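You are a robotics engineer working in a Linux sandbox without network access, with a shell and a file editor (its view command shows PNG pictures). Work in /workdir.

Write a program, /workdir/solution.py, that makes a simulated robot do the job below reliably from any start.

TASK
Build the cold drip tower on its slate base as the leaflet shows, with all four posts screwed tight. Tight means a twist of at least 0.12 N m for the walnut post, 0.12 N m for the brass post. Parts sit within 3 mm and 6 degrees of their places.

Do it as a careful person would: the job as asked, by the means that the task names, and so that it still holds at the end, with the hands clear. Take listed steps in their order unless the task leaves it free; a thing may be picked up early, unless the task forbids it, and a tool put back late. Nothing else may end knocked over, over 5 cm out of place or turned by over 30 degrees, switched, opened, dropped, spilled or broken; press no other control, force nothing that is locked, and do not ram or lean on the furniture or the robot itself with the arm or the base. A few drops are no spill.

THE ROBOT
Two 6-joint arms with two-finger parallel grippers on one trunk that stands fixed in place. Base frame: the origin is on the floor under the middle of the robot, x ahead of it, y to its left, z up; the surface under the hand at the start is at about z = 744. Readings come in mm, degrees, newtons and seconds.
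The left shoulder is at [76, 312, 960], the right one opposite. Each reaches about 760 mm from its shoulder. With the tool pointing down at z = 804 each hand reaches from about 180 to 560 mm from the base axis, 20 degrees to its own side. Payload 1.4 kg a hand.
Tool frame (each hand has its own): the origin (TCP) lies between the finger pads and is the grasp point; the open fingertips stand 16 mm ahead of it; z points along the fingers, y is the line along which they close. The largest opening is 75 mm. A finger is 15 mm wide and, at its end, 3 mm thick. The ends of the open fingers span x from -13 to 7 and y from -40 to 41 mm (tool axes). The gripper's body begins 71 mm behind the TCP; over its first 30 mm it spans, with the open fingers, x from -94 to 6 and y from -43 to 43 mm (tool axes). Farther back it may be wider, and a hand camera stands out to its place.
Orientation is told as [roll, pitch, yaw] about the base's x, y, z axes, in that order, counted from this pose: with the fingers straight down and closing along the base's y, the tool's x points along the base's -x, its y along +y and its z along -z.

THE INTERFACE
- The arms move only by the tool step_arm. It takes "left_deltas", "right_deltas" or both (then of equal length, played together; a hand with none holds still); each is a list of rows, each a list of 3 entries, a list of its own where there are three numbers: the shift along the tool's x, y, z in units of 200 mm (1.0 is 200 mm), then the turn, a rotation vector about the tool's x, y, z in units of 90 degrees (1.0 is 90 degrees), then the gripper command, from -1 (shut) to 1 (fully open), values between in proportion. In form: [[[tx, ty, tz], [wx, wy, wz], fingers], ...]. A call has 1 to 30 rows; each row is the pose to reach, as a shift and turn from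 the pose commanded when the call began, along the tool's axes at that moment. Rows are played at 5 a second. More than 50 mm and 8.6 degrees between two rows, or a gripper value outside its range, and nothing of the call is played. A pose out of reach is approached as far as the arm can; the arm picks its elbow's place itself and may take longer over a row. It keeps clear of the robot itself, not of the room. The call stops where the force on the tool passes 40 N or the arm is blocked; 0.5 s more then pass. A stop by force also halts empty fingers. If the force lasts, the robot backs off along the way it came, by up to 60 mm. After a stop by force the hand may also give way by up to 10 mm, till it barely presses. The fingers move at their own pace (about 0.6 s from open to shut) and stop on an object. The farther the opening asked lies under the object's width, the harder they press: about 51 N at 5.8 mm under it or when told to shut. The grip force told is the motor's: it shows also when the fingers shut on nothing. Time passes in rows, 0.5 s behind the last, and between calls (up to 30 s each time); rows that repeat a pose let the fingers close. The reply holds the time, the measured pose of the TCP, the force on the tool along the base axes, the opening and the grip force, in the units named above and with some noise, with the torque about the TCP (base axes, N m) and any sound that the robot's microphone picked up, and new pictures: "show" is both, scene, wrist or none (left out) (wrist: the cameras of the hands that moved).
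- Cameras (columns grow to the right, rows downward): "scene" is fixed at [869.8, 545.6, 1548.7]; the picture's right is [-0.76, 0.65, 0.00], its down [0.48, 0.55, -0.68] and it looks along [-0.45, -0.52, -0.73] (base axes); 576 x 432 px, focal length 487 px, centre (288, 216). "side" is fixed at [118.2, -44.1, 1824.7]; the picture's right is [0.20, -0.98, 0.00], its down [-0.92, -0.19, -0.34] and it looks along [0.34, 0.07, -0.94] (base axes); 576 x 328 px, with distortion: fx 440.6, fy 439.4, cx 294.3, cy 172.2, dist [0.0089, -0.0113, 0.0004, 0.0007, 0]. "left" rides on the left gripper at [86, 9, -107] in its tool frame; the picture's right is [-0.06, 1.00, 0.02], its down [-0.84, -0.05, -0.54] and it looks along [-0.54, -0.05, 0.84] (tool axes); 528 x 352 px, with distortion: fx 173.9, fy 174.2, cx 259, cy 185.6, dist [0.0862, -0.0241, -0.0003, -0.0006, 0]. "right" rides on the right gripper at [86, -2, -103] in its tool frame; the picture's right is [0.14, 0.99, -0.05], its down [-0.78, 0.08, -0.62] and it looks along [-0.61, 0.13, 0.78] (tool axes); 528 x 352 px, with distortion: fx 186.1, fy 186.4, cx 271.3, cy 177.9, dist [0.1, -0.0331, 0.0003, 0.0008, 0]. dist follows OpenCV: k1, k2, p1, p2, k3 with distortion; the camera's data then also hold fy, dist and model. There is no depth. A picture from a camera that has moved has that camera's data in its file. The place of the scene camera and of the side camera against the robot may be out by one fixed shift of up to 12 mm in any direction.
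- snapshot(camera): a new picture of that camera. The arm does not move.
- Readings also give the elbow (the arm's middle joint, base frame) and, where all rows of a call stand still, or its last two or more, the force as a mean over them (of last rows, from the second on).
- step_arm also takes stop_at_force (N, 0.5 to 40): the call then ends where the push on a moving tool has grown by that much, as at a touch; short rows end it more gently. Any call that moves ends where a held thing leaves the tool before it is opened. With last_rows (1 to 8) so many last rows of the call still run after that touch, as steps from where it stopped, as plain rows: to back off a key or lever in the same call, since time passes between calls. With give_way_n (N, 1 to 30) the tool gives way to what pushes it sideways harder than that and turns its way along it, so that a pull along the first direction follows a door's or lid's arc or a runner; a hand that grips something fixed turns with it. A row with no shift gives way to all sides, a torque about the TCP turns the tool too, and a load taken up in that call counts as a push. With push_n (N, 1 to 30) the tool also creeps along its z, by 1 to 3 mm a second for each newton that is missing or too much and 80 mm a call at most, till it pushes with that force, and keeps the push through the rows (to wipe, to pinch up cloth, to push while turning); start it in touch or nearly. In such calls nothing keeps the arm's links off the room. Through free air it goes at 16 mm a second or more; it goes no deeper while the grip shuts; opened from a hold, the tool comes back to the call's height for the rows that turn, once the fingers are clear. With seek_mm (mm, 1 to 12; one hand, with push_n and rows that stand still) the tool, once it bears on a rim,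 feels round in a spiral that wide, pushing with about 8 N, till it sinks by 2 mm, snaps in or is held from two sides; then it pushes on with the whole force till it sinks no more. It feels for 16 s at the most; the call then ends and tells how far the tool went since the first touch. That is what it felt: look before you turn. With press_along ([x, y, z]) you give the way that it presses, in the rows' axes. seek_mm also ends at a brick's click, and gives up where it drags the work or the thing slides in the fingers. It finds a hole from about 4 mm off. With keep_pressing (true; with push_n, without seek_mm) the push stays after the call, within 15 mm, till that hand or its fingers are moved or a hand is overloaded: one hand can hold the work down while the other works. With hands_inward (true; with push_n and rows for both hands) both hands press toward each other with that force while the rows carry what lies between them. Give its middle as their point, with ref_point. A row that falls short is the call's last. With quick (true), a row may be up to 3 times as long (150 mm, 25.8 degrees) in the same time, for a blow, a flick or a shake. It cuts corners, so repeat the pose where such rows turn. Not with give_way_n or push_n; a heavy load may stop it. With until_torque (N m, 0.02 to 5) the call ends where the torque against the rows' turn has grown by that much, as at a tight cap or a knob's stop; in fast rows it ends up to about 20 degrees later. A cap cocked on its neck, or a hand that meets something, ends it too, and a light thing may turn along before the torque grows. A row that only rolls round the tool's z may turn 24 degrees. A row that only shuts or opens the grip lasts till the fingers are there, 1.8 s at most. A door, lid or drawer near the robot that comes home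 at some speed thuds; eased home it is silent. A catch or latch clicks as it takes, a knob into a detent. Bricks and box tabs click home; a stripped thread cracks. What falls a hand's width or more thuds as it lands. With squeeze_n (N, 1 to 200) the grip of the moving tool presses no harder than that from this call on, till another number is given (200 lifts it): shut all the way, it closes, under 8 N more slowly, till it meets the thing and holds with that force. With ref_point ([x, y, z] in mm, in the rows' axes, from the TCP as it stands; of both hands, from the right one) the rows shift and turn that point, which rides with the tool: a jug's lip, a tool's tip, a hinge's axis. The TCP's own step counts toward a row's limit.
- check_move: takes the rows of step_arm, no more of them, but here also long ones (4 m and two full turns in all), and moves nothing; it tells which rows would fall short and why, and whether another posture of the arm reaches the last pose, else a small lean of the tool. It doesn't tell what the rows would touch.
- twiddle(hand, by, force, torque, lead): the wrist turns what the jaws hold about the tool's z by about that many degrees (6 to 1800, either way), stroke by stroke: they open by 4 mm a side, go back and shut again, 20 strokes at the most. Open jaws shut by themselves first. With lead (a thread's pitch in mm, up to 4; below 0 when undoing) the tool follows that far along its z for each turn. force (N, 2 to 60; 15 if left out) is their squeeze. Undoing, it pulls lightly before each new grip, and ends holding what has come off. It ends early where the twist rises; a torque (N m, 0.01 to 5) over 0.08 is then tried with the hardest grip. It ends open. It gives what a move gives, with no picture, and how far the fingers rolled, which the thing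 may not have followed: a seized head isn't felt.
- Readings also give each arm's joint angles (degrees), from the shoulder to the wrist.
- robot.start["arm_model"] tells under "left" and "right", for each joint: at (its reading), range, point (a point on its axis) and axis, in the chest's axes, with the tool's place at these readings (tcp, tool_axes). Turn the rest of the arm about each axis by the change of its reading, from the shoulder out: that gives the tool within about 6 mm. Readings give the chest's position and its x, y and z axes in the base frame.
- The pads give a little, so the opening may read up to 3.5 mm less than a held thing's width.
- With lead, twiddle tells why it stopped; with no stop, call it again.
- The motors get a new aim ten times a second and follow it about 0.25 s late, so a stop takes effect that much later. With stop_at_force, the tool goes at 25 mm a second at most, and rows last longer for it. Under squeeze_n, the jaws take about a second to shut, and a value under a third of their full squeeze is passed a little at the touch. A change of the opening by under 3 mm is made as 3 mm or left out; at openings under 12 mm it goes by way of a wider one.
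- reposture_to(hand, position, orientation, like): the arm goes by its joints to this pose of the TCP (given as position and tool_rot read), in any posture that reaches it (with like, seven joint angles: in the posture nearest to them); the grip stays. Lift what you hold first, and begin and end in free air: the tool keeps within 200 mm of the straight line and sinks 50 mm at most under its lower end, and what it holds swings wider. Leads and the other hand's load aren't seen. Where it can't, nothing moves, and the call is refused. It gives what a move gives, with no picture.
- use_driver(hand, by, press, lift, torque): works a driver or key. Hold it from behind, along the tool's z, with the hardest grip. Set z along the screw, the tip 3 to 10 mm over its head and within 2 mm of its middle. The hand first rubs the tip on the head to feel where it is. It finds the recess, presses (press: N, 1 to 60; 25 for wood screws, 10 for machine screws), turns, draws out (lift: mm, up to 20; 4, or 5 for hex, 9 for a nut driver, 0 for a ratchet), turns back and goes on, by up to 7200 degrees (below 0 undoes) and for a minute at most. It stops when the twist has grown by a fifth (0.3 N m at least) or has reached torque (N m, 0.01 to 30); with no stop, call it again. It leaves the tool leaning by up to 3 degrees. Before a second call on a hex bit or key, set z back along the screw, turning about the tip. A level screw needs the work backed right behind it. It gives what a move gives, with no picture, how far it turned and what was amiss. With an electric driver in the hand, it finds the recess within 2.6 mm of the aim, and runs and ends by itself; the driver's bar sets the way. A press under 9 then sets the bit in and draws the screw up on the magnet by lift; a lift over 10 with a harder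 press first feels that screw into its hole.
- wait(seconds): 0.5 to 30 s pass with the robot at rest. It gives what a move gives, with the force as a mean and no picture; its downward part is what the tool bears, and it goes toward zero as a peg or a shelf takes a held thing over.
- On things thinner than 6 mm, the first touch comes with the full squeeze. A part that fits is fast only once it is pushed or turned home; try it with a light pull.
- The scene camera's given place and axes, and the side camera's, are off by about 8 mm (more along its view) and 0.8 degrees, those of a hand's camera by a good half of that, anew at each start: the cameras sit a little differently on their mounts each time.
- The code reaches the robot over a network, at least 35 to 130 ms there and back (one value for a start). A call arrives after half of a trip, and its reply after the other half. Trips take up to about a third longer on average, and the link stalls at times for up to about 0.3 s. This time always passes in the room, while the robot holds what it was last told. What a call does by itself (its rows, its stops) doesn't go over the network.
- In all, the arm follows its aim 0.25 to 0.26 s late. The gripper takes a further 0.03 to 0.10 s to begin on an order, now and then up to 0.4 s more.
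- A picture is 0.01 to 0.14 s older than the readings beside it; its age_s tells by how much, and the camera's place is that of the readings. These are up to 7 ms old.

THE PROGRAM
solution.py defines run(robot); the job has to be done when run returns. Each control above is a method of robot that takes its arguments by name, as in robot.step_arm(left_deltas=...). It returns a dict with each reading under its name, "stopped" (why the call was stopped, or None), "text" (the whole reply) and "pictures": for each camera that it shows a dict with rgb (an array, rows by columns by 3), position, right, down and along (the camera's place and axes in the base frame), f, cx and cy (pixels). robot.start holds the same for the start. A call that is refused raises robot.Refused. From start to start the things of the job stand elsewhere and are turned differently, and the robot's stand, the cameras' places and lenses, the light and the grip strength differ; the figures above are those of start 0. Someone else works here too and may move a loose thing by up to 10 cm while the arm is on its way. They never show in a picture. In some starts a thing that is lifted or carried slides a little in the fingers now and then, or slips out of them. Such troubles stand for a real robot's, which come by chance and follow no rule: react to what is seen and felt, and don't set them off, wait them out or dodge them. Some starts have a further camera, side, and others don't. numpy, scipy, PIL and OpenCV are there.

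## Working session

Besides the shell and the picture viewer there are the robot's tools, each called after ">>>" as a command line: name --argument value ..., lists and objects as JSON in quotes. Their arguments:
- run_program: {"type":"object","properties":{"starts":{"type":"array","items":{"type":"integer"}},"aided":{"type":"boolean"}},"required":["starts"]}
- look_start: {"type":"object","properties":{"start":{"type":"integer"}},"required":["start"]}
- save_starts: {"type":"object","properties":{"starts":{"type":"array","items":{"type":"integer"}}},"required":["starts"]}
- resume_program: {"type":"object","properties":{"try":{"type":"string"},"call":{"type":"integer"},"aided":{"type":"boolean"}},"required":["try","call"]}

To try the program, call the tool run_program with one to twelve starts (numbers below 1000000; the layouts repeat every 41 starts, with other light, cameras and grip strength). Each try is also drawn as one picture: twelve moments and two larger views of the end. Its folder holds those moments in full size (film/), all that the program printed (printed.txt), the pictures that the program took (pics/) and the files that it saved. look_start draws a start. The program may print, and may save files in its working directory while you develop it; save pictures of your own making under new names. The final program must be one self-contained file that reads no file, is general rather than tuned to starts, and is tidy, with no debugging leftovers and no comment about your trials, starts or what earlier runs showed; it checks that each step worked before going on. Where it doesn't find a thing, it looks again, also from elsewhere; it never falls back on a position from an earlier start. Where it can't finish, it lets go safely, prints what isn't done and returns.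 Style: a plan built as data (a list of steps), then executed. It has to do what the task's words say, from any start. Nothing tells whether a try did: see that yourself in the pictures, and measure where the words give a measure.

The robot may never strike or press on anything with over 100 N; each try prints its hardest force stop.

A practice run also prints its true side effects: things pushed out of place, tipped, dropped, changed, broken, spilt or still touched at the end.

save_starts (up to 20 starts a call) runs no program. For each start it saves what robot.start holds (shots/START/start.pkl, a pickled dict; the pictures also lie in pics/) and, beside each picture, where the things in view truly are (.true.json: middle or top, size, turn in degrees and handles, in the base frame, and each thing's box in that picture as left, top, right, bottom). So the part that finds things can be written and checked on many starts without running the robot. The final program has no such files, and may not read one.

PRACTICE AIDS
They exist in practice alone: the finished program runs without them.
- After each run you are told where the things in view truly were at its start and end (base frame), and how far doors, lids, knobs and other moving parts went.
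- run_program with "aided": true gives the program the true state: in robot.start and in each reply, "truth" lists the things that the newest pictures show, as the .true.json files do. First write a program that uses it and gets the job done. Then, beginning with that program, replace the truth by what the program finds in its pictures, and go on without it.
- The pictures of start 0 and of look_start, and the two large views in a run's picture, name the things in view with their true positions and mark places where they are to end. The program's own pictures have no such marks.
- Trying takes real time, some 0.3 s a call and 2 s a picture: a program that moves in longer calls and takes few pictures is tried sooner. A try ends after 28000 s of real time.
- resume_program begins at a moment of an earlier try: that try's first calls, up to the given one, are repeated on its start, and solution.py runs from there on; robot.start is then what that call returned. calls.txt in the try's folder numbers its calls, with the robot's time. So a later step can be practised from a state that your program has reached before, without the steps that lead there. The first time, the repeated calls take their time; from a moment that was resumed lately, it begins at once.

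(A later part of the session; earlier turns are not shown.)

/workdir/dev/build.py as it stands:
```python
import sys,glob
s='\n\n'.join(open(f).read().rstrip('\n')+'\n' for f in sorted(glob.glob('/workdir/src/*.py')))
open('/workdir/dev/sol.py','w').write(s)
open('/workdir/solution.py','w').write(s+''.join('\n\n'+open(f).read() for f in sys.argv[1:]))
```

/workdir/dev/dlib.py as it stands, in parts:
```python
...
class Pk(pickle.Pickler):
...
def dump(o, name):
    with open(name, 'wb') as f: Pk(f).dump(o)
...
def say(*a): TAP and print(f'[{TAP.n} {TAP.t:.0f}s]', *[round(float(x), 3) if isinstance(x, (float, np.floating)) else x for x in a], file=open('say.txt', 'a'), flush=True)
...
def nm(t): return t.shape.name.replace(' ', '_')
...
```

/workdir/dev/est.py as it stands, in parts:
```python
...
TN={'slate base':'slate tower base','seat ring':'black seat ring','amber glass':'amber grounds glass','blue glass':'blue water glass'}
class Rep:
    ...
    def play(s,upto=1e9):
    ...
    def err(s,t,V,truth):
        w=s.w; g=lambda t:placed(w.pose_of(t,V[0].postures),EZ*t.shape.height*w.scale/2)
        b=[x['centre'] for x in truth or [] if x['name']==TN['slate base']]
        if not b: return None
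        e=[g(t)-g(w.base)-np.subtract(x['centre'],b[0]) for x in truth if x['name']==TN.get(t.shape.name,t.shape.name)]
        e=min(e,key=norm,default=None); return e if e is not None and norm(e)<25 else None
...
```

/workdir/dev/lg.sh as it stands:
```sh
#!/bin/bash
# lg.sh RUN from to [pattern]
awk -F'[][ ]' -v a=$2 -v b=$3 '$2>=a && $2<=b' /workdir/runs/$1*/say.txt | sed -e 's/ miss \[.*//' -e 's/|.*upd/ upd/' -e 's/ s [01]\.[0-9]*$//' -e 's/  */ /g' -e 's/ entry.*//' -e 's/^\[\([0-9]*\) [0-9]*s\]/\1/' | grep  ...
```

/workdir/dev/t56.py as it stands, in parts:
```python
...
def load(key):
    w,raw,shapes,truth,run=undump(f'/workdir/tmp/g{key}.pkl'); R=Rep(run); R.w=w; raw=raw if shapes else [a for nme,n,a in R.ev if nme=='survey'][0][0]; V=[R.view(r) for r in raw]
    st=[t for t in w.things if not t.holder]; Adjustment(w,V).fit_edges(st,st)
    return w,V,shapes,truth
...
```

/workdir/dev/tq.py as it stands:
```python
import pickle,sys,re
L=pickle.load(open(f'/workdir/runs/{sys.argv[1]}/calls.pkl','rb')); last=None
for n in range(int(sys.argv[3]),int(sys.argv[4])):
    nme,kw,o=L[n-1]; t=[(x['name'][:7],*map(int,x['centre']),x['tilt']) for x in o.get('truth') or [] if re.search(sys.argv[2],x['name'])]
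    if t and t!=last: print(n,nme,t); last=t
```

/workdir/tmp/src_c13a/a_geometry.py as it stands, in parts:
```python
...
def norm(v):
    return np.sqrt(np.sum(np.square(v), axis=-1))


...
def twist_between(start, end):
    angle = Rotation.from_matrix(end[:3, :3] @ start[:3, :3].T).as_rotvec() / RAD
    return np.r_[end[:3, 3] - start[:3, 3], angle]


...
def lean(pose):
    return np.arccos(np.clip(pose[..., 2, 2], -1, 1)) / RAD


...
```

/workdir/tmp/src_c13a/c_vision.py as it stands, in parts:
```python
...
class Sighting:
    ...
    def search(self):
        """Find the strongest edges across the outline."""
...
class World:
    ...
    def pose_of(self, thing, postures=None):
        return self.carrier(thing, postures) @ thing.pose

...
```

```bash
cd /workdir && grep -E "STEP|FAIL|GAUGE" runs/027_start318/say.txt | cut -c1-150 | sed -n '1,12p'; bash dev/lg.sh 027_start318 665 796 "obs|MISFIT|plan|feel|lower|grip|EXAM"; python3 dev/tq.py 027_start318 "long deck" 600 1421; cat dev/est.py dev/ck.py
```

```text
[82 79s] STEP cork coaster
[135 183s] STEP first walnut post
[192 263s] FAILED the slate base is not seen where it should be in carry_out>bring>put>enter>look>expect
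[231 322s] FAILED the slate base is not seen where it should be in carry_out>bring>put>enter>look>expect
[426 626s] STEP second walnut post
[614 915s] STEP glass server
[699 1043s] GAUGE [-0.24  0.37  8.79] [ 0.8   0.53 19.41] [('l', '0.54', 64), ('l', '0.43', 33), ('l', '0.52', 18), ('r', '0.50', 60), ('r', '0.37', 2
[699 1043s] STEP long deck
[750 1108s] STEP first brass post
[795 1173s] FAILED the long deck is not seen where it should be in carry_out>bring>put>enter>look>expect
[820 1213s] FAILED the long deck is not seen where it should be in carry_out>bring>put>arrive>expect
[845 1253s] FAILED the long deck is not seen where it should be in carry_out>bring>put>look>expect
669 obs lr glass_server=0.55 upd [ 0.9 0.1 -2.9 -1.2 0.5 0. ]
699 MISFIT glass_server free [0. 0. 0.] askew 0.5
699 plan long_deck [ 346. -182. 742.] lean 0 right tilt 24 grip 0 merit -16.5 
702 obs r long_deck=0.92 upd [ 0.1 -0.6 0.5 -0. 0.1 0.2]
702 plan long_deck [ 346. -182. 743.] lean 0 right tilt 24 grip 0 merit -15.9 
707 obs r long_deck=0.89 upd [-1. -0.2 0.1 0.1 0.2 -0.1]
712 obs r long_deck=0.90 upd [-0.2 -0.2 -0.1 0. 0.1 -0.1]
718 grip r 0 {'squeeze_n': 50} -> 56.0 46.6
721 obs r long_deck=0.89 upd [-0.1 -0.2 0.3 -0.3 0.1 0. ]
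724 obs l walnut_post=0.88 walnut_post=0.88 upd [ 0.1 -0. -0. 0. 0. -0. ]
728 obs rl long_deck=0.87 walnut_post=0.86 walnut_post=0.90 upd [ 0. -0.1 0.1 0.4 -0. -0. ]
732 obs rl long_deck=0.83 walnut_post=0.93 walnut_post=0.92 upd [-0.1 0.1 -0. -0.1 -0.5 0. ]
736 obs rl long_deck=0.84 walnut_post=0.92 walnut_post=0.92 upd [ 0. 0.1 0.1 -0.1 0. 0. ]
736 MISFIT long_deck held [-1. -0.9 15.7] askew 0.6
738 feel r 7 1.0 [ 0. -0.7 -1.3 0.1 0.3 0.1] 56.0
740 obs rl long_deck=0.84 walnut_post=0.97 walnut_post=0.95 upd [ 0. -0. -0. 0.1 -0.1 -0. ]
740 MISFIT long_deck held [ 0.1 -0.7 2.1] askew 0.1
742 lower r 2.1 2 [-0.1 -0.6 0.4 -0. 0.1 0.2] 56.0
744 obs rl long_deck=0.82 walnut_post=0.97 walnut_post=0.94 upd [-0.1 0. -0.1 0. -0.1 -0. ]
744 MISFIT long_deck held [-0. -0.5 0.5] askew 0.2
750 obs rl long_deck=0.82 upd [-0.3 -0.1 0.1 -0.3 0.1 0.2]
750 MISFIT long_deck free [ 0. -0.4 0.4] askew 0.3
750 plan brass_post [ 386. -330. 742.] lean 0 right tilt 36 grip 0 merit -9.8 
750 plan brass_post [ 345. -352. 743.] lean 0 right tilt 36 grip 0 merit -10.0 
755 obs r brass_post=0.87 upd [ 0.6 -0.7 -0. 0.1 0.1 -0.2]
755 plan brass_post [ 386. -331. 742.] lean 0 right tilt 36 grip 0 merit -9.8 
760 obs r brass_post=0.79 upd [-0.5 0.5 0.4 0.1 0.1 -0.3]
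765 obs r brass_post=0.84 upd [ 0.2 -0.4 -0.1 -0.1 -0.1 0.3]
773 grip r 0 {'squeeze_n': 50} -> 16.4 44.1
776 obs r brass_post=0.81 upd [-0.5 0.7 -1.5 -0.3 0.7 0.2]
779 obs l long_deck=0.80 upd [-0.4 -0.2 0.1 0.1 -0. 0.2]
783 obs rl brass_post=0.89 long_deck=0.80 upd [ 0. -0.1 0.1 -0.1 -0.9 0. ]
787 obs rl brass_post=0.88 long_deck=0.80 upd [ 0. -0.1 -0.3 0.1 -0. -0. ]
791 obs rl brass_post=0.88 long_deck=0.81 upd [ 0.1 -0.1 0. 0. 0.1 -0. ]
791 MISFIT brass_post held [-0.5 -1.1 16.4] askew 0.7
793 feel r 7 1.0 [-1. -0.2 4.2 0.2 -0.1 0.2] 16.4
795 obs rl brass_post=0.83 long_deck=0.29 upd [-0.1 -0.1 0.1 0. -0.4 -0. ]
600 check_move [('long de', 347, -182, 753, 0)]
718 step_arm [('long de', 347, -183, 753, 0)]
720 step_arm [('long de', 344, -185, 794, 1)]
721 snapshot [('long de', 343, -185, 794, 1)]
726 step_arm [('long de', 480, 31, 881, 0)]
730 step_arm [('long de', 479, 32, 870, 1)]
734 step_arm [('long de', 480, 33, 873, 1)]
738 step_arm [('long de', 481, 33, 859, 0)]
742 step_arm [('long de', 481, 33, 857, 0)]
793 step_arm [('long de', 481, 34, 861, 1)]
797 step_arm [('long de', 480, 33, 863, 1)]
799 step_arm [('long de', 478, 31, 909, 1)]
800 check_move [('long de', 477, 30, 908, 1)]
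801 step_arm [('long de', 180, -439, 949, 34)]
818 check_move [('long de', 180, -440, 949, 34)]
831 check_move [('long de', 180, -440, 949, 33)]
843 step_arm [('long de', 469, 48, 882, 2)]
847 step_arm [('long de', 469, 47, 882, 2)]
849 step_arm [('long de', 181, -442, 948, 34)]
851 step_arm [('long de', 181, -441, 948, 34)]
853 step_arm [('long de', 181, -442, 948, 33)]
855 check_move [('long de', 182, -442, 948, 33)]
870 step_arm [('long de', 183, -442, 948, 33)]
883 step_arm [('long de', 183, -443, 948, 33)]
916 step_arm [('long de', 184, -443, 948, 33)]
919 step_arm [('long de', 184, -443, 948, 32)]
928 step_arm [('long de', 184, -444, 948, 32)]
933 step_arm [('long de', 471, 39, 880, 1)]
937 step_arm [('long de', 471, 38, 874, 0)]
941 step_arm [('long de', 472, 38, 875, 0)]
949 step_arm [('long de', 473, 35, 870, 0)]
953 step_arm [('long de', 476, 37, 868, 1)]
957 step_arm [('long de', 470, 36, 868, 0)]
961 step_arm [('long de', 471, 36, 869, 0)]
965 step_arm [('long de', 472, 38, 869, 0)]
969 step_arm [('long de', 473, 41, 879, 2)]
977 step_arm [('long de', 472, 38, 870, 0)]
978 snapshot [('long de', 473, 38, 871, 0)]
983 step_arm [('long de', 472, 37, 911, 1)]
984 check_move [('long de', 471, 37, 910, 1)]
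985 step_arm [('long de', 180, -442, 950, 35)]
998 step_arm [('long de', 180, -442, 950, 34)]
1006 step_arm [('long de', 464, 47, 883, 1)]
1010 step_arm [('long de', 465, 47, 886, 1)]
1014 step_arm [('long de', 464, 42, 870, 0)]
1015 check_move [('long de', 464, 42, 869, 0)]
1022 step_arm [('long de', 463, 42, 868, 0)]
1024 step_arm [('long de', 460, 40, 898, 0)]
1026 step_arm [('long de', 181, -442, 947, 35)]
1027 check_move [('long de', 181, -441, 947, 35)]
1033 step_arm [('long de', 181, -441, 946, 35)]
1039 step_arm [('long de', 181, -442, 946, 35)]
1047 step_arm [('long de', 483, 38, 885, 1)]
1048 snapshot [('long de', 484, 38, 885, 1)]
1051 step_arm [('long de', 482, 37, 884, 1)]
1053 step_arm [('long de', 179, -442, 946, 34)]
1063 step_arm [('long de', 180, -442, 946, 34)]
1064 snapshot [('long de', 179, -442, 946, 34)]
1066 step_arm [('long de', 180, -442, 946, 34)]
1074 step_arm [('long de', 490, 33, 880, 1)]
1078 step_arm [('long de', 487, 33, 874, 0)]
1082 step_arm [('long de', 488, 33, 876, 1)]
1090 step_arm [('long de', 491, 32, 867, 2)]
1094 step_arm [('long de', 491, 35, 872, 2)]
1098 step_arm [('long de', 490, 35, 880, 1)]
1102 step_arm [('long de', 490, 38, 869, 1)]
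1106 step_arm [('long de', 489, 35, 874, 0)]
1107 check_move [('long de', 489, 36, 874, 0)]
1114 step_arm [('long de', 488, 35, 869, 1)]
1115 snapshot [('long de', 489, 35, 869, 1)]
1118 step_arm [('long de', 486, 35, 874, 0)]
1122 step_arm [('long de', 487, 36, 869, 1)]
1126 step_arm [('long de', 484, 32, 869, 0)]
1134 step_arm [('long de', 486, 34, 872, 0)]
1138 step_arm [('long de', 488, 32, 868, 1)]
1142 step_arm [('long de', 485, 31, 874, 1)]
1146 step_arm [('long de', 490, 32, 866, 3)]
1152 step_arm [('long de', 489, 30, 913, 3)]
1153 check_move [('long de', 488, 30, 913, 3)]
1157 step_arm [('long de', 333, -54, 750, 3)]
1161 step_arm [('long de', 338, -53, 749, 3)]
1165 step_arm [('long de', 339, -53, 749, 4)]
1169 step_arm [('long de', 342, -55, 749, 4)]
1173 step_arm [('long de', 344, -48, 748, 3)]
1177 step_arm [('long de', 342, -57, 749, 4)]
1181 step_arm [('long de', 341, -60, 749, 4)]
1194 step_arm [('long de', 361, -197, 753, 0)]
1198 step_arm [('long de', 362, -195, 753, 0)]
1202 step_arm [('long de', 364, -193, 753, 0)]
1206 step_arm [('long de', 364, -194, 754, 2)]
1210 step_arm [('long de', 364, -193, 754, 1)]
1214 step_arm [('long de', 364, -193, 753, 0)]
1230 step_arm [('long de', 363, -192, 753, 0)]
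1242 step_arm [('long de', 360, -190, 753, 0)]
1258 step_arm [('long de', 359, -190, 753, 0)]
1277 step_arm [('long de', 292, -23, 816, 84)]
1280 check_move [('long de', 292, -22, 816, 84)]
1281 step_arm [('long de', 279, -26, 816, 84)]
1285 step_arm [('long de', 275, -28, 816, 83)]
1289 step_arm [('long de', 235, 21, 743, 0)]
"""replay a run's estimator events with the present code"""
from ck import *
import json,copy as _c
cv2.setNumThreads(1)
TN={'slate base':'slate tower base','seat ring':'black seat ring','amber glass':'amber grounds glass','blue glass':'blue water glass'}
class Rep:
    def __init__(s,run,fresh=False):
        s.dir=sorted(glob.glob(f'/workdir/runs/{run}*'))[0]; s.ev=pickle.load(open(s.dir+'/events.pkl','rb')); s.fresh=fresh
        s.P=sorted([f for f in glob.glob(s.dir+'/pics/*.png') if not os.path.basename(f).startswith('000_')],key=lambda f:int(os.path.basename(f).split('_')[0]))
        s.start=pickle.load(open(s.dir+'/start.pkl','rb')); s.w=World(s.start); s.last={}; s.T={}
    def posture(s,h,raw):
        old=s.last.get(h)
        if old is not None and old.n==raw[0]: return old
        p=Posture(raw[1],raw[2],error_terms(raw[1],raw[3]),np.zeros(6)); p.n=raw[0]; p.command=raw[3]
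        s.last[h]=p; return p
    def view(s,raw):
        f=s.P[raw[1]]; v=View(raw[0],dict(json.load(open(f[:-3]+'json')),rgb=cv2.imread(f)[:,:,::-1].copy()),{h:s.posture(h,r) for h,r in raw[2].items()}); s.w.aim(v); return v
    def sync(s,old):
        w=s.w; B=w.base.pose@inverse([p for i,n,p,*_ in old if n=='slate base'][0])
        for i,n,p,holder,parent,seat in old:
            if i not in s.T:
                c=[t for t in w.things if t.shape.name==n and t not in s.T.values() and norm((t.pose-B@p)[:3,3])<15]
                s.T[i]=c[0] if c else w.add(SHAPES[n],B@p,(1,1,1,1,1,1))
            s.T[i].seat=seat or None
        w.things=[s.T[i] for i,*_ in old]
    def play(s,upto=1e9):
        for name,n,a in s.ev:
            w=s.w
            if n>upto: return
            if name=='survey':
                f=s.dir+'/survey.pkl'
                if s.fresh or not os.path.exists(f):
                    s.V=[s.view(r) for r in a[0]]; survey(w,s.V,[p.shape for p in PLAN]); dump(w,f)
                else: s.w=w=undump(f)
                w.covariance*=4
                if w.base.pose[0,0]<0: w.base.pose=w.base.pose@turn(EZ,180)
            elif name=='track':
                s.sync(a[5]); V=[s.view(r) for r in a[0]]; wanted=[s.T[i] for i in a[2]]
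                s.before=[t.pose for t in wanted]; s.args=(w,V,[s.T[i] for i in a[1]],wanted,a[3])
                if n==upto: return
                r=track(*s.args); yield n,V,wanted,r,{s.T[i]:v for i,v in a[4].items()},a[6]
            elif name=='reset' and a[0] in s.T: w.reset(s.T[a[0]],*a[1:5],parent=s.T.get(a[5]))
            elif name=='loosen' and a[0] in s.T: w.loosen(s.T[a[0]].slot,*a[1:])
            elif name=='tell_ends': tell_ends(w,[s.view(r) for r in a[0]],s.T[a[1]])
            elif name=='find_base_again': find_base_again(Finder(w,[s.view(r) for r in a[0]]))
    def err(s,t,V,truth):
        w=s.w; g=lambda t:placed(w.pose_of(t,V[0].postures),EZ*t.shape.height*w.scale/2)
        b=[x['centre'] for x in truth or [] if x['name']==TN['slate base']]
        if not b: return None
        e=[g(t)-g(w.base)-np.subtract(x['centre'],b[0]) for x in truth if x['name']==TN.get(t.shape.name,t.shape.name)]
        e=min(e,key=norm,default=None); return e if e is not None and norm(e)<25 else None
def per_view(V,wanted):
    return ' '.join(nm(t)[:9]+'='+'/'.join(''.join(f'{x.support:.2f}'[1:] for x in LAST['S'].get(t,[]) if x.view is v) or '-' for v in V) for t in wanted)
exec(os.environ.get('X',''))
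if __name__=='__main__':
    R=Rep(sys.argv[1],'fresh' in sys.argv); lo,hi=int(sys.argv[2]),int(sys.argv[3]); os.makedirs('/workdir/runs/off',exist_ok=True)
    for n,V,wanted,r,old,truth in R.play(hi+.5):
        if n>=lo:
            e=R.err(wanted[0],V,truth); overlay(LAST['S'],f'/workdir/runs/off/o{n:04d}')
            print(n,''.join(v.hand[0] for v in V),per_view(V,wanted+[R.w.base]*(R.w.base not in wanted)),'' if e is None else e.round(1),*[v.posture.slack.round(1) for v in V if 'slack' in sys.argv])
import sys,os; os.environ['OMP_NUM_THREADS']=os.environ['OPENBLAS_NUM_THREADS']='1'
sys.path.insert(0,'/workdir/dev')
exec(open('/workdir/dev/sol.py').read()); exec(open('/workdir/dev/dlib.py').read())
from view import grid
```

```bash
cd /workdir && bash dev/lg.sh 027_start318 176 275 "obs|MISFIT|plan|feel|lower|grip|EXAM|settle|FAIL"; python3 dev/tq.py 027_start318 "slate" 170 300;  bash dev/lg.sh 027_start318 783 799 "settle|follow|grip"
```

```text
176 obs rl walnut_post=0.90 slate_base=0.64 upd [ 0. -0.1 -0. 0. -0. -0. ]
176 MISFIT walnut_post held [-0.9 -1.2 19. ] askew 0.1
180 feel r 7 1.0 [-0.7 0.5 3.8 -0.3 -0. -0.2] 18.5
182 obs rl walnut_post=0.86 slate_base=0.57 upd [-0.4 -0.1 0.3 0. -0.3 -0. ]
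182 MISFIT walnut_post held [ 1.4 -1.5 8.1] askew 0.3
184 settle r [-0.9 -1.1 0.1 -0.3 0.2 0. ]
186 obs rl walnut_post=0.89 slate_base=0.54 upd [-0.1 -0. 0. 0. -0.2 -0. ]
186 MISFIT walnut_post held [-0.7 -1.7 18.4] askew 0.2
190 feel r 7 1.8 [-0.8 0.9 7.5 0.2 -0.5 -0. ] 18.5
192 obs rl walnut_post=0.87 slate_base=0.50 upd [ 0.1 0.1 -0.1 -0.1 0.1 0.1]
192 FAILED the slate base is not seen where it should be in carry_out>bring>put>enter>look>expect
194 grip r 0 {} -> 18.5 28.5
217 obs l slate_base=0.71 upd [ 0.7 2.9 -0. 0. 0. 0.3]
221 obs rl walnut_post=0.97 slate_base=0.52 upd [-0. -0. -0.4 0. 0.5 -0. ]
223 settle r [-1. 0.6 2.4 -0. -0.1 -0.1]
225 obs rl walnut_post=0.95 slate_base=0.55 upd [ 0.1 -0. -0.1 0. -0. -0. ]
227 settle r [ 1.5 0.9 5. 0.3 -0.4 0.1]
231 obs rl walnut_post=0.89 slate_base=0.45 upd [ 0.3 -0. -0.1 -0.1 -0.5 0. ]
231 FAILED the slate base is not seen where it should be in carry_out>bring>put>enter>look>expect
233 grip r 0 {} -> 18.5 28.4
254 obs l slate_base=0.73 upd [-0.3 -0.1 -0.1 -0. -0. -0.1]
258 obs rl walnut_post=0.97 slate_base=0.61 upd [-3.4 -0. 2.8 0.2 -2.3 0. ]
260 settle r [ 0.7 -0.5 0.5 -0.1 -0.1 -0.1]
262 obs rl walnut_post=0.97 slate_base=0.68 upd [ 0. -0.1 0. 0. 0.1 -0. ]
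264 settle r [ 1.2 2. 4.9 0.3 -0.5 0.3]
266 obs rl walnut_post=0.96 slate_base=0.69 upd [-0.3 -0. 0.2 0. -0.1 -0. ]
266 MISFIT walnut_post held [ 3.3 1.5 23.7] askew 0.8
268 settle r [ 0.8 -2.8 -8.8 -0.4 0.4 -0.1]
270 obs rl walnut_post=0.90 slate_base=0.69 upd [-0.1 -0.2 0.1 0.2 0.3 -0.1]
274 feel r 7 1.0 [-0.5 0.5 -0.9 -0.1 -0.2 0.1] 18.5
170 step_arm [('slate t', 481, 35, 747, 0)]
272 step_arm [('slate t', 481, 34, 747, 0)]
785 settle r [ -1.6 -4.8 -12.7 -1.2 1.4 -0.1]
789 settle r [ 0.2 -0.3 -2.3 -0.3 0.5 -0.1]
797 grip r 0 {} -> 16.4 43.0
799 follow r 8 [-1. -2.2 1.6 -0.1 0.1 -0. ] tz -0.09
```

```bash
cd /workdir && python3 - <<'E'
import glob,re,numpy as np
np.set_printoptions(precision=1,suppress=True,linewidth=200)
for f in sorted(glob.glob('runs/02[67]*/say.txt')):
    out=f[5:17]
    for h in 'lr':
        M=[(int(re.match(r'\[(\d+)',l)[1]),*map(float,re.search(r'settle . \[(.*?)\]',l)[1].split()[:3])) for l in open(f) if f' settle {h}' in l]
        if not M: continue
        M=np.array(M); out+=f' {h} n={len(M)} sd={M[:,1:].std(0)} big={[(int(m[0]),float(m[3])) for m in M if abs(m[3])>7]}'
    print(out)
E
```

```text
026_start250 l n=40 sd=[0.9 0.9 1.6] big=[] r n=54 sd=[1.  0.8 1.5] big=[]
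026_start255 l n=26 sd=[1.1 1.  1.5] big=[] r n=90 sd=[1.  0.9 1.2] big=[]
026_start256 l n=46 sd=[1.  1.3 3.4] big=[(398, -13.0), (402, -8.1), (1000, -8.2), (1004, -7.5)] r n=61 sd=[1.2 1.1 2.2] big=[(1483, -7.3)]
026_start260 l n=57 sd=[1.1 0.9 1.2] big=[] r n=42 sd=[0.9 1.1 1.5] big=[]
026_start266 l n=60 sd=[1.2 1.  2.4] big=[(970, -7.7), (1225, -7.2)] r n=47 sd=[1.4 1.1 2.7] big=[(1855, -8.5), (1984, -8.1)]
026_start269 l n=85 sd=[1.  1.1 1.6] big=[] r n=39 sd=[1.4 1.2 2.7] big=[(1963, -7.1)]
026_start276 l n=49 sd=[1.2 1.3 2.5] big=[(1566, 7.2), (1568, 7.2)] r n=22 sd=[0.8 1.  1.6] big=[]
026_start283 l n=17 sd=[0.8 0.8 1.9] big=[] r n=82 sd=[1.3 1.  1.8] big=[]
026_start284 l n=34 sd=[1.  0.8 2.4] big=[(1646, -7.7)] r n=58 sd=[1.2 0.9 1.8] big=[]
026_start285 l n=43 sd=[1.  0.8 2.3] big=[] r n=59 sd=[0.9 1.  2.3] big=[(1599, -8.7)]
027_start287 l n=44 sd=[0.9 0.9 2.3] big=[(1111, -7.9), (1997, -9.0)] r n=57 sd=[1.2 1.  3. ] big=[(1487, -7.9), (1733, -8.3)]
027_start289 l n=51 sd=[0.9 0.9 1.4] big=[] r n=53 sd=[1.  1.1 1.8] big=[]
027_start299 l n=40 sd=[0.9 0.8 2.2] big=[] r n=60 sd=[1.3 1.2 1.9] big=[(1784, -7.1)]
027_start304 l n=4 sd=[0.9 1.3 1.7] big=[]
027_start306 l n=58 sd=[1.1 1.2 2.3] big=[(708, -7.9), (763, -7.4)] r n=51 sd=[2.1 1.7 3.3] big=[(1671, -9.0), (1928, -11.2), (1936, 9.0), (2096, -7.6)]
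027_start309 l n=46 sd=[1.  1.2 2.3] big=[(759, -8.5), (1032, -8.0)] r n=60 sd=[1.2 1.1 2.2] big=[(1658, -7.1)]
027_start317 l n=55 sd=[0.8 0.9 1.3] big=[] r n=24 sd=[0.7 1.  1.9] big=[]
027_start318 l n=9 sd=[1.2 0.6 2.2] big=[] r n=72 sd=[3.2 2.6 5.1] big=[(170, -7.9), (268, -8.8), (730, -10.0), (785, -12.7), (969, 7.9), (1010, 9.5), (1165, 10.5), (1169, 9.3), (1177, 10.6), (1202, 8.2), (1210, 8.4), (1218, 7.8), (1226, 7.6), (1234, 7.8), (1238, 7.6), (1246, 7.8), (1258, 7.9), (1262, 7.6)]
027_start322 l n=36 sd=[1.2 1.  2.1] big=[(1296, -7.1)] r n=56 sd=[1.  1.4 2.3] big=[]
027_start324 l n=28 sd=[0.9 1.1 3.2] big=[(1879, -10.2), (1883, -8.8), (1887, -8.9)] r n=69 sd=[1.3 0.8 1.7] big=[]
```

```bash
cd /workdir && python3 - <<'E'
import glob,re,numpy as np,collections
H=collections.defaultdict(list)
for f in sorted(glob.glob('runs/02[1-7]*/say.txt')):
    L=open(f).read().splitlines(); step=''; felt=None
    for i,l in enumerate(L):
        if 'STEP' in l: step=l.split('STEP ')[1]; felt=None
        if 'post' not in step: continue
        if ' feel ' in l:
            z=float(re.search(r'\[([^\[\]]*)\] [\d.]+$',l)[1].split()[2]); felt=z
            nxt=[x for x in L[i+1:i+5] if not re.search('obs|MISFIT',x)][:1]
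            H[step.split()[1],'again' if nxt and 'settle' in nxt[0] else 'fail' if nxt and 'FAIL' in nxt[0] else 'in'].append(z)
        if 'FAILED' in l and felt is not None and '318' not in f: print(f[5:17],step,felt,l[:150])
for k,v in H.items(): print(k,len(v),np.histogram(v,np.arange(-4,12))[0])
print(np.arange(-4,12))
E
```

```text
021_start115 second walnut post -1.2 [668 960s] FAILED the second walnut post did not come tight in carry_out>screw
021_start115 second walnut post -1.2 [904 1375s] FAILED the second walnut post did not come tight in carry_out>screw
021_start117 second walnut post -0.9 [557 806s] FAILED the right arm was stopped: stopped in row 30 (right hand): the held thing left the tool; the commanded pose is now the measured one 
021_start117 second walnut post -0.9 [609 861s] FAILED the second walnut post did not come tight in carry_out>screw
021_start99/ second walnut post -1.7 [585 801s] FAILED the left arm was stopped: stopped in row 8 (left hand): the held thing left the tool; the commanded pose is now the measured one in 
021_start99/ second walnut post -1.7 [732 1033s] FAILED the left arm was stopped: stopped in row 30 (left hand): the held thing left the tool; the commanded pose is now the measured one i
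021_start99/ second walnut post -1.7 [775 1080s] FAILED the left arm was stopped: stopped in row 30 (left hand): the held thing left the tool; the commanded pose is now the measured one i
021_start99/ second walnut post -1.7 [811 1122s] FAILED the left arm was stopped: stopped in row 7 (left hand): the held thing left the tool; the commanded pose is now the measured one in
021_start99/ second walnut post -1.7 [866 1195s] FAILED the left arm was stopped: stopped in row 8 (left hand): the held thing left the tool; the commanded pose is now the measured one in
021_start99/ second walnut post -1.7 [902 1236s] FAILED the left arm was stopped: stopped in row 30 (left hand): the held thing left the tool; the commanded pose is now the measured one i
023_start205 first walnut post -0.3 [454 564s] FAILED the first walnut post did not come tight in carry_out>screw
024_start191 second walnut post -1.0 [510 778s] FAILED the right arm was stopped: stopped in row 17 (right hand): the held thing left the tool; the commanded pose is now the measured one 
024_start196 second brass post 5.0 [1880 2609s] FAILED the brass post did not go into its place in carry_out>bring>put>enter
026_start276 second brass post 5.6 [1044 1505s] FAILED the brass post did not go into its place in carry_out>bring>put>enter
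026_start283 first walnut post 2.4 [232 307s] FAILED the first walnut post does not sit in its place in carry_out>bring
026_start284 first walnut post -0.8 [353 458s] FAILED the slate base is not seen where it should be in carry_out>screw>look>expect
027_start287 first walnut post 0.4 [199 254s] FAILED the slate base is not seen where it should be in carry_out>screw>look>expect
('walnut', 'again') 20 [0 0 0 0 0 0 0 3 3 6 3 4 1 0 0]
('walnut', 'in') 113 [ 0 11 40 48 10  2  2  0  0  0  0  0  0  0  0]
('brass', 'in') 100 [ 0  1 35 46 14  4  0  0  0  0  0  0  0  0  0]
('brass', 'again') 33 [ 0  0  0  0  0  0  0  0  6 14  6  0  3  2  1]
('brass', 'fail') 4 [0 0 0 0 0 0 0 0 1 3 0 0 0 0 0]
('walnut', 'fail') 1 [0 0 0 0 0 0 0 0 0 0 0 1 0 0 0]
[-4 -3 -2 -1  0  1  2  3  4  5  6  7  8  9 10 11]
```

```bash
cd /workdir && bash dev/lg.sh 026_start283 190 290 "MISFIT|plan|feel|lower|grip|EXAM|FAIL|sweep" | head -30; python3 dev/tq.py 026_start283 "slate" 170 300; python3 - <<'E'
import pickle,numpy as np
np.set_printoptions(precision=2,suppress=True,linewidth=200)
L=pickle.load(open('/workdir/runs/027_start318/calls.pkl','rb'))
for n in (260,264,268,272,781,785,789,793,797):
    o=L[n-1][2]; print(n,o['right_position'],o['right_joint angles'],o['right_ft_force'],[l for l in o['text'].splitlines() if 'sound' in l or 'hear' in l])
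E
grep -E "settle r" runs/027_start318/say.txt | sed -n 1,32p | cut -c1-130
```

```text
190 MISFIT walnut_post held [ 0. -0.2 7.9] askew 0.2
192 lower r 7.9 2 [ 1.7 0. 8. 0.2 -0.7 -0.2] 19.2
194 MISFIT walnut_post held [1.1 0.2 7.7] askew 0.2
196 lower r 7.7 3 [-1.1 1.3 7.6 -0. -0.3 0.1] 19.2
198 MISFIT walnut_post held [-0.8 0.1 7.6] askew 0.2
200 lower r 7.6 3 [ 0.7 0.9 7.7 0.1 -0.6 -0. ] 19.2
202 MISFIT walnut_post held [0.2 0.5 7.3] askew 0.3
204 lower r 7.3 4 [ 1.2 0.1 7.4 0.3 -0.7 -0.2] 19.2
206 MISFIT walnut_post held [0.9 0.6 7.5] askew 0.2
208 lower r 7.5 6 [ 0.4 0.2 7.5 0.4 -0.7 0. ] 19.2
210 MISFIT walnut_post held [1.1 0.8 7.3] askew 0.4
212 lower r 7.3 9 [ 1.7 0.8 7.1 0.4 -0.6 -0. ] 19.2
214 MISFIT walnut_post held [1.8 1.2 7.2] askew 0.2
220 MISFIT walnut_post free [1.1 5.4 2.4] askew 34.8
220 EXAMINE walnut_post
226 MISFIT walnut_post free [ 6.8 -0.3 6.3] askew 34.6
226 EXAMINE walnut_post
232 MISFIT walnut_post free [-0.1 0.6 7.2] askew 34.4
232 FAILED the first walnut post does not sit in its place in carry_out>bring
232 plan walnut_post [527. 248. 747.] lean 0 left tilt 48 grip 0 merit -7.3 
232 plan walnut_post [ 523. -153. 763.] lean 34 right tilt 12 grip 0 merit -6.6 
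237 plan walnut_post [ 523. -153. 764.] lean 35 right tilt 18 grip 0 merit -7.0 
237 MISFIT walnut_post free [-0.7 0.5 7.7] askew 34.6
253 grip r 0 {'squeeze_n': 30.0} -> 19.2 28.0
271 MISFIT walnut_post held [-1.3 1.2 19.5] askew 0.1
273 feel r 6 1.0 [-0.9 -1.3 -0.5 -0.1 0.2 0. ] 19.2
275 MISFIT walnut_post held [0. 0.3 4. ] askew 0.5
281 MISFIT walnut_post free [0.2 0.5 3.5] askew 0.6
281 sweep right 168 12.0
170 snapshot [('slate t', 449, -154, 749, 0)]
260 [495.6, 107.3, 869.5] [40.3, 60.4, 0.0, 42.9, 44.4, 73.9, -24.0] [-2.9, -2.4, -1.1] []
264 [497.3, 108.4, 868.8] [40.2, 60.3, 0.0, 43.5, 43.3, 73.6, -24.1] [-1.1, -2.5, 0.0] []
268 [495.7, 105.1, 855.1] [40.1, 61.0, 0.0, 44.7, 42.6, 73.6, -24.1] [1.6, 3.0, -1.4] []
272 [495.9, 106.1, 848.1] [40.1, 60.3, 0.0, 48.0, 39.2, 73.6, -23.8] [0.7, 1.4, -3.2] []
781 [485.9, 81.2, 975.2] [40.9, 46.7, 0.0, 45.5, 50.0, 85.4, -4.9] [-9.5, -9.7, -4.4] []
785 [489.0, 79.7, 964.9] [40.7, 48.6, 0.0, 43.9, 51.0, 85.7, -5.1] [-2.3, -2.4, -4.1] []
789 [490.9, 83.3, 970.5] [40.8, 48.4, 0.0, 43.4, 50.4, 85.7, -4.9] [6.8, 5.9, 2.3] []
793 [490.0, 83.6, 961.5] [40.8, 46.2, 0.0, 49.8, 45.4, 85.6, -5.0] [-2.0, -1.6, -2.4] []
797 [489.0, 83.4, 963.2] [40.9, 46.2, 0.0, 49.4, 45.9, 85.6, -5.0] [2.0, 1.3, -0.3] []
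[151 208s]  settle r [-0.2  0.6 -0.6 -0.   0.   0.1] miss [ 0.02  0.25  0.26 -0.05  0.   -0.02]
[156 214s]  settle r [-0.6 -0.7 -0.4 -0.   0.  -0.1] miss [ 0.02  0.25  0.26 -0.05  0.   -0.02]
[170 233s]  settle r [-0.4 -2.  -7.9 -0.6  0.6 -0.1] miss [-0.03  0.76  0.35 -0.09 -0.02 -0.04]
[174 238s]  settle r [-0.4 -1.7  0.6 -0.   0.  -0.3] miss [-0.04  0.64  0.48 -0.15 -0.04 -0.01]
[184 253s]  settle r [-0.9 -1.1  0.1 -0.3  0.2  0. ] miss [-0.03  0.61  0.46 -0.03 -0.05 -0.03]
[223 313s]  settle r [-1.   0.6  2.4 -0.  -0.1 -0.1] miss [ 0.05  0.37  0.47  0.12 -0.15  0.07]
[227 319s]  settle r [ 1.5  0.9  5.   0.3 -0.4  0.1] miss [ 0.04  0.31  0.35  0.2  -0.13  0.05]
[260 373s]  settle r [ 0.7 -0.5  0.5 -0.1 -0.1 -0.1] miss [ 0.01  0.29  0.25  0.27 -0.2   0.04]
[264 378s]  settle r [ 1.2  2.   4.9  0.3 -0.5  0.3] miss [ 0.02  0.26  0.12  0.34 -0.18 -0.01]
[268 383s]  settle r [ 0.8 -2.8 -8.8 -0.4  0.4 -0.1] miss [-0.02  0.38  0.25  0.22 -0.16 -0.05]
[442 652s]  settle r [ 0.6  1.1  0.  -0.1 -0.1  0.2] miss [ 0.04  0.24  0.23 -0.05 -0.01 -0.01]
[447 658s]  settle r [-0.6  0.6 -0.8 -0.1  0.2  0.1] miss [ 0.04  0.24  0.23 -0.05 -0.01 -0.01]
[461 677s]  settle r [ 1.  -0.9 -0.6  0.   0.2 -0.2] miss [-0.08  0.37  0.05  0.07  0.06  0.05]
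[465 681s]  settle r [-2.4 -0.4 -0.8  0.   0.2  0.3] miss [-0.06  0.3   0.17  0.03  0.09  0.02]
[469 686s]  settle r [ 0.5  0.5 -1.5  0.  -0.1  0. ] miss [-0.05  0.32  0.2  -0.07  0.08  0.02]
[711 1063s]  settle r [-0.5 -0.5  0.9  0.1  0.1 -0. ] miss [-0.03  0.16  0.25  0.07  0.03 -0.01]
[716 1069s]  settle r [ 0.1 -0.8  0.9 -0.1  0.2 -0. ] miss [-0.03  0.16  0.25  0.07  0.03 -0.01]
[730 1088s]  settle r [ -0.7  -2.3 -10.   -0.7   0.6  -0.2] miss [-0.06  0.54  1.03 -0.48 -0.09 -0.01]
[734 1092s]  settle r [-0.1 -1.3 -2.6 -0.5  0.3  0.1] miss [-0.06  0.66  0.91 -0.35 -0.11 -0.05]
[764 1132s]  settle r [ 0.2 -0.8  1.6 -0.2 -0.2 -0. ] miss [-0.01  0.15  0.21  0.04 -0.02 -0.03]
[769 1139s]  settle r [-0.6 -1.8  0.5 -0.1 -0.1 -0.1] miss [-0.01  0.15  0.21  0.04 -0.02 -0.03]
[771 1143s]  settle r [ 0.7 -1.3  0.1 -0.  -0.2  0.1] miss [-0.01  0.15  0.21  0.04 -0.02 -0.03]
[785 1161s]  settle r [ -1.6  -4.8 -12.7  -1.2   1.4  -0.1] miss [-0.15  0.34  1.34 -0.07  0.05 -0.14]
[789 1166s]  settle r [ 0.2 -0.3 -2.3 -0.3  0.5 -0.1] miss [-0.14  0.47  1.21  0.06  0.06 -0.12]
[937 1401s]  settle r [-2.   1.4 -4.1 -0.1  0.5  0.1] miss [-0.02  0.53  1.58 -0.09  0.16  0.04]
[941 1407s]  settle r [ 0.7 -0.8  1.8  0.1  0.   0.2] miss [-0.05  0.53  1.46 -0.01  0.21 -0.01]
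[949 1417s]  settle r [-0.7 -1.1 -2.8 -0.3  0.4 -0.1] miss [-0.05  0.52  1.55  0.    0.19  0.02]
[957 1430s]  settle r [-1.8  0.  -4.1 -0.3  0.5  0.3] miss [-0.03  0.55  1.64  0.02  0.22 -0.01]
[961 1436s]  settle r [-1.1 -1.1 -3.6 -0.5  0.4 -0. ] miss [-0.03  0.58  1.7   0.07  0.2  -0.02]
[969 1448s]  settle r [ 0.5  2.1  7.9  0.5 -0.6 -0. ] miss [-0.    0.57  1.57  0.19  0.16  0.01]
[977 1460s]  settle r [ 1.5 -0.8 -2.5 -0.1  0.3 -0.1] miss [-0.04  0.67  1.47  0.24  0.18  0.02]
[1010 1512s]  settle r [ 0.8  2.7  9.5  0.9 -0.7  0.1] miss [0.02 0.66 0.34 0.78 0.22 0.08]
```

```bash
cd /workdir && python3 - <<'E'
import glob,re,numpy as np,collections
H=collections.defaultdict(list); J=collections.defaultdict(list)
for f in sorted(glob.glob('runs/02[2-7]*/say.txt')):
    if '318' in f: continue
    L=[l for l in open(f).read().splitlines() if ' obs ' not in l]
    for i,l in enumerate(L[:-3]):
        if ' feel ' in l:
            k=i+1
            while ' lower ' in L[k]: k+=1
            m=re.search(r'MISFIT (\w+) held \[(.*?)\] askew (\S+) entry (\S+)',L[k])
            if not m: continue
            z=float(m[2].split()[2]); e=float(m[4]); k+=1; zz=z
            again='settle' in L[k] or 'FAIL' in L[k]
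            while k<len(L) and (' lower ' in L[k] or 'held' in L[k] and 'MISFIT' in L[k]):
                if 'MISFIT' in L[k]: zz=float(re.search(r'held \[(.*?)\]',L[k])[1].split()[2])
                k+=1
            H[m[1],again].append(e-z)
            rest=[x for x in L[k:k+14] if re.search('FAIL|DONE|sweep|plan',x)][:1]
            if not again and e-z<5 and m[1] not in('cork_coaster','drip_spreader','walnut_cover'): J[m[1]].append((f[14:17],round(e-z,1),round(e-zz,1),'F' if rest and 'FAIL' in rest[0] else ''))
print(np.arange(-3,11))
for k,v in sorted(H.items()): print(f'{k[0]:14}',int(k[1]),np.histogram(np.clip(v,-2.5,9.5),np.arange(-3,11))[0])
for k,v in J.items(): print(k,v)
E
```

```text
[-3 -2 -1  0  1  2  3  4  5  6  7  8  9 10]
amber_glass    0 [ 0  0  0  0  0  0  1  1  4  5  8  8 10]
amber_glass    1 [0 0 3 2 6 1 0 0 0 0 0 0 0]
blue_glass     0 [ 0  0  0  0  0  0  2  1  3  3  5 10 10]
brass_finial   0 [ 0  0  0  0  0  0  0  2  7 18 16 18 10]
brass_finial   1 [2 0 1 2 1 1 1 0 0 0 2 0 0]
brass_post     0 [ 0  0  0  0  0  0  0  0  8 29 42  3  0]
brass_post     1 [ 0  0  2 15  8  2  0  0  0  0  0  0  0]
drip_nozzle    0 [ 0  0  0  0  0  0  0  0  1  8 14  4  6]
drip_nozzle    1 [0 0 0 1 0 0 0 1 0 0 0 0 0]
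drip_spreader  0 [ 0  0  0  0  5  1  3  6 19  8  1  0  0]
drip_spreader  1 [ 9  1  7 55 13  0  0  0  0  0  0  0  0]
long_deck      0 [ 0  0  0  0  0  0  0  0  4 15 15  8  4]
long_deck      1 [0 0 0 0 0 1 0 0 0 0 0 0 0]
seat_ring      0 [ 0  0  0  0  2  0  3 10 25 22  7  1  0]
seat_ring      1 [ 0  0  2 11  4  1  0  0  0  0  0  0  0]
short_deck     0 [ 0  0  0  0  0  0  0  1  1 12  5  3 13]
walnut_cover   0 [ 0  0  0  0  0  0  2 15 15  1  0  0  0]
walnut_post    0 [ 0  0  0  0  0  0  2  2  4 32 41 10  2]
walnut_post    1 [0 1 4 6 3 3 0 0 0 0 0 0 0]
white_filter   0 [ 0  0  0  0  0  0  0  1  0  2  1  2 30]
seat_ring [('127', 1.3, 1.3, ''), ('129', 4.7, 4.7, ''), ('134', 5.0, 5.0, ''), ('147', 4.7, 4.7, ''), ('154', 4.6, 4.6, ''), ('171', 3.1, 3.1, ''), ('177', 3.4, 3.4, ''), ('177', 4.5, 4.5, ''), ('193', 3.9, 3.9, ''), ('204', 4.6, 4.6, ''), ('250', 1.5, 1.5, ''), ('283', 4.8, 4.8, ''), ('289', 4.4, 4.4, ''), ('289', 4.9, 4.9, ''), ('309', 4.9, 4.9, '')]
white_filter [('128', 4.9, 46.1, '')]
brass_finial [('128', 4.2, 10.3, ''), ('285', 4.4, 9.8, '')]
walnut_post [('147', 4.6, 5.1, ''), ('193', 4.1, 7.6, ''), ('200', 3.5, 8.6, ''), ('283', 3.2, 3.9, 'F')]
amber_glass [('250', 3.3, 14.2, ''), ('322', 4.8, 12.8, '')]
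blue_glass [('255', 3.1, 12.6, ''), ('283', 4.7, 14.4, ''), ('322', 3.6, 14.3, '')]
short_deck [('285', 4.3, 23.2, '')]
```

```bash
cd /workdir && cat dev/t76.py; python3 dev/t76.py '02[2-7]*' | cut -c1-170 | grep -v "^027_start318" | tail -70; sed -n '/def grope/,/^    def /p' src/d_finding.py
```

```text
"""big updates of held things"""
import re,glob,sys,numpy as np
for d in sorted(glob.glob('/workdir/runs/'+sys.argv[1])):
    held=False; out=[]
    for l in open(d+'/say.txt'):
        if re.search(r"grip \w 0 \{",l): held=True
        if re.search(r' plan |free|STEP',l): held=False
        m=re.match(r'\[(\d+) \d+s\]  obs (\w+) (\w+)=(\S+) .*upd \[(.*?)\]',l)
        if m and held:
            u=np.array(m[5].split(),float)
            if np.abs(u[3:]).max()>7 or np.linalg.norm(u[:3])>7: out.append(f'{m[1]}{m[2]} {m[3][-6:]} {m[4]} {u[[0,2,4]].round().astype(int)}')
    if out: print(d[-3:],*out,sep='; ')
    def grope(self, thing, spread, axes):
        """Move a thing to where its outline fits best, within a wide spread about its believed pose."""
        carrier = self.world.carrier(thing, self.views[0].postures)
        transfer = twist_transfer(axes[:3, 3], np.zeros(3))
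        for size, blurred in ((1, 1), (0.5, 1), (0.25, 1), (0.12, 0), (0.06, 0)):
            twists = np.r_[np.zeros((1, 6)), self.random.normal(size=(int(200 + 1500 * size), 6))] * spread * size
            tried = twisted(thing.pose, twists @ transfer.T)
            thing.pose = tried[self.edge_scores(thing.shape, carrier @ tried, blurred).argmax()]

    def find(self, shape, least_score, where=None):Traceback (most recent call last):
  File "/workdir/dev/t76.py", line 5, in <module>
    for l in open(d+'/say.txt'):
             ~~~~^^^^^^^^^^^^^^
FileNotFoundError: [Errno 2] No such file or directory: '/workdir/runs/022_start115/say.txt'
```

```bash
cd /workdir && python3 dev/t76.py '02[3-7]*' | grep -v "^318" | cut -c1-420; sed -n '/def edge_scores/,/^    def /p' src/d_finding.py
```

```text
131; 2124r finial 0.93 [ 6  6 -2]; 2298lr finial 0.58 [ 6 -7 10]; 2321lr finial 0.86 [-4  6 -8]
134; 106l oaster 0.80 [2 2 8]; 1639rl t_ring 0.75 [ 4 -7  1]
139; 2125lr finial 0.77 [0 0 7]
147; 724rl server 0.65 [ 7  7 -1]; 1858rl reader 0.45 [ 0 -7 19]; 1882rl reader 0.53 [ 4 -9  2]; 2167rl reader 0.64 [  6 -10   2]; 2238rl reader 0.66 [ 5 -8  1]; 2454lr t_ring 0.69 [ 4 -7  1]
154; 1630lr nozzle 0.70 [ 3 -6 -1]
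205; 2610l finial 0.87 [-2 -8 22]
171; 1933rl nozzle 0.74 [ 6 -4  4]
177; 1351rl reader 0.59 [-2  1 10]; 1510lr t_ring 0.82 [ 2 -2 10]
189; 2091r finial 0.90 [ -6  10 -11]; 2100rl finial 0.83 [  6 -10  12]
191; 1105l s_post 0.85 [11 13 -3]; 1112lr s_post 0.89 [ 0 -7  2]; 1824r nozzle 0.75 [-4 10  4]; 1831rl nozzle 0.70 [  4 -10  -4]
193; 673l s_post 0.83 [ 9 13  0]
196; 113lr oaster 0.79 [  8  -5 -15]; 132lr oaster 0.66 [-7  5 -5]
200; 627rl server 0.66 [ 0 -7 -2]; 1502lr reader 0.67 [ 5 -8  5]; 1616lr t_ring 0.78 [ 2 -2 10]
204; 1901lr nozzle 0.79 [-1  6  8]; 1919lr nozzle 0.59 [-2 -4 -9]; 1925lr nozzle 0.63 [ 7 -8  4]
250; 131rl oaster 0.92 [ 5 -7  5]; 135rl oaster 0.77 [ -7   9 -10]; 139rl oaster 0.78 [ 7 -8  5]; 1975l finial 0.86 [-1  3  7]; 1982lr finial 0.78 [ 4 -6 -1]
260; 1547lr t_ring 0.61 [ 3 -6  0]
269; 1427l filter 0.81 [-6  8  2]; 1434lr filter 0.75 [ 6 -9 -2]; 2030lr finial 0.55 [ -7   8 -16]; 2064lr finial 0.70 [ 5 -5 21]
283; 220rl t_post 0.65 [  1  -1 -22]
284; 1597rl t_ring 0.80 [ 2 -2 11]
287; 2092l finial 0.82 [-3 11 16]; 2115lr finial 0.75 [  6 -14 -14]
289; 1440lr filter 0.67 [ 2 -1  8]; 1616lr t_ring 0.83 [ 2 -1 10]
304; 111lr oaster 0.74 [ -1   4 -17]; 115lr oaster 0.65 [ 9 -6  0]; 119lr oaster 0.82 [  4  -6 -21]
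324; 581r server 0.67 [ 2 -7  2]
    def edge_scores(self, shape, poses, spread):
        votes, total = np.zeros((2, len(poses)))
        middles = placed(poses, EZ * shape.height / 2)
        for view in self.views:
            weights = self.nearness(view, middles)
            near = np.flatnonzero((weights > 0.12) & view.project(middles)[1])
            if len(near) == 0:
                continue
            eyes = np.einsum("nij,ni->nj", poses[near, :3, :3], view.eye - poses[near, :3, 3])
            ways = np.rint(unit(eyes) * 7).astype(int)
            _, first, index = np.unique(ways @ (400, 20, 1), return_index=True, return_inverse=True)
            outlines = np.array([self._outline(shape, tuple(way)) for way in ways[first].tolist()])
            pixels, seen = view.sees(placed(poses[near], outlines[index] * self.world.scale))
            seen, across = seen[:, :self.SAMPLES], heading(pixels[:, self.SAMPLES:] - pixels[:, :self.SAMPLES]) + 90
            strengths = self._strengths(view, pixels[:, :self.SAMPLES] * seen[..., None], across, spread)
            votes[near] += weights[near] * np.mean(strengths * seen, axis=1)
            total[near] += weights[near] * seen.mean(axis=1)
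        return votes / (total + 0.15)

    def _climb(self, shape, poses, freedom):
```

```bash
cd /workdir && python3 dev/build.py && mkdir -p tmp/ep && cat > dev/ep.py <<'E'
"""ep.py make runs... | test part : episodes of held things"""
from est import *
import io
def row(R,n,V,wanted,r,truth):
    t=wanted[0]; e=R.err(t,V,truth); u=twist_between(R.before[0],t.pose); p=R.w.pose_of(t,V[0].postures)
    c=[x for x in truth or [] if x['name']==TN.get(t.shape.name,t.shape.name)]
    tl=min(c,key=lambda x:norm(x['centre']-p[:3,3]))['tilt'] if e is not None else np.nan
    return (n,len(V),nm(t),r.get(t,np.nan),np.full(3,np.nan) if e is None else e,lean(p),tl,u)
if __name__=='__main__' and sys.argv[1]=='make':
  for run in sys.argv[2:]:
    R=Rep(run); ev=R.ev; cuts=[i for i,(nme,n,a) in enumerate(ev) if nme=='reset']; out=[]
    try:
      for a,b in zip([0]+cuts,cuts+[len(ev)]):
        R.ev=ev[a:b]; held=ev[a][0]=='reset' and ev[a][2][4]
        if held: f=io.BytesIO(); Pk(f).dump((R.w,R.T,R.last,R.ev,R.P))
        rows=[row(R,n,V,wanted,r,truth) for n,V,wanted,r,old,truth in R.play() if wanted[0].holder]
        if held and rows:
            out.append(rows)
            if any(norm(x[4])>3 and x[1]>1 or abs(x[5]-x[6])>5 or norm(x[7][:3])>5 or norm(x[7][3:])>6 for x in rows): open(f'/workdir/tmp/ep/{run[9:]}_{ev[a][1]}.pkl','wb').write(f.getvalue())
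    except Exception as e: print(run,'ERR',repr(e))
    pickle.dump(out,open(f'/workdir/tmp/ep/{run}.rows','wb')); print(run,len(out),flush=True)
E
cd dev; R=$(ls -d ../runs/02[3467]*/events.pkl | cut -d/ -f3 | grep -v 318); echo $R | wc -w; (echo $R | tr ' ' '\n' | tac | xargs -P2 -n1 python3 ep.py make > /tmp/ep.log 2>&1 &) ; sleep 420; cat /tmp/ep.log; ls ../tmp/ep | wc -l
```

```text
39
027_start322 18
027_start324 19
027_start317 18
027_start309 20
027_start304 1
027_start306 20
31
```

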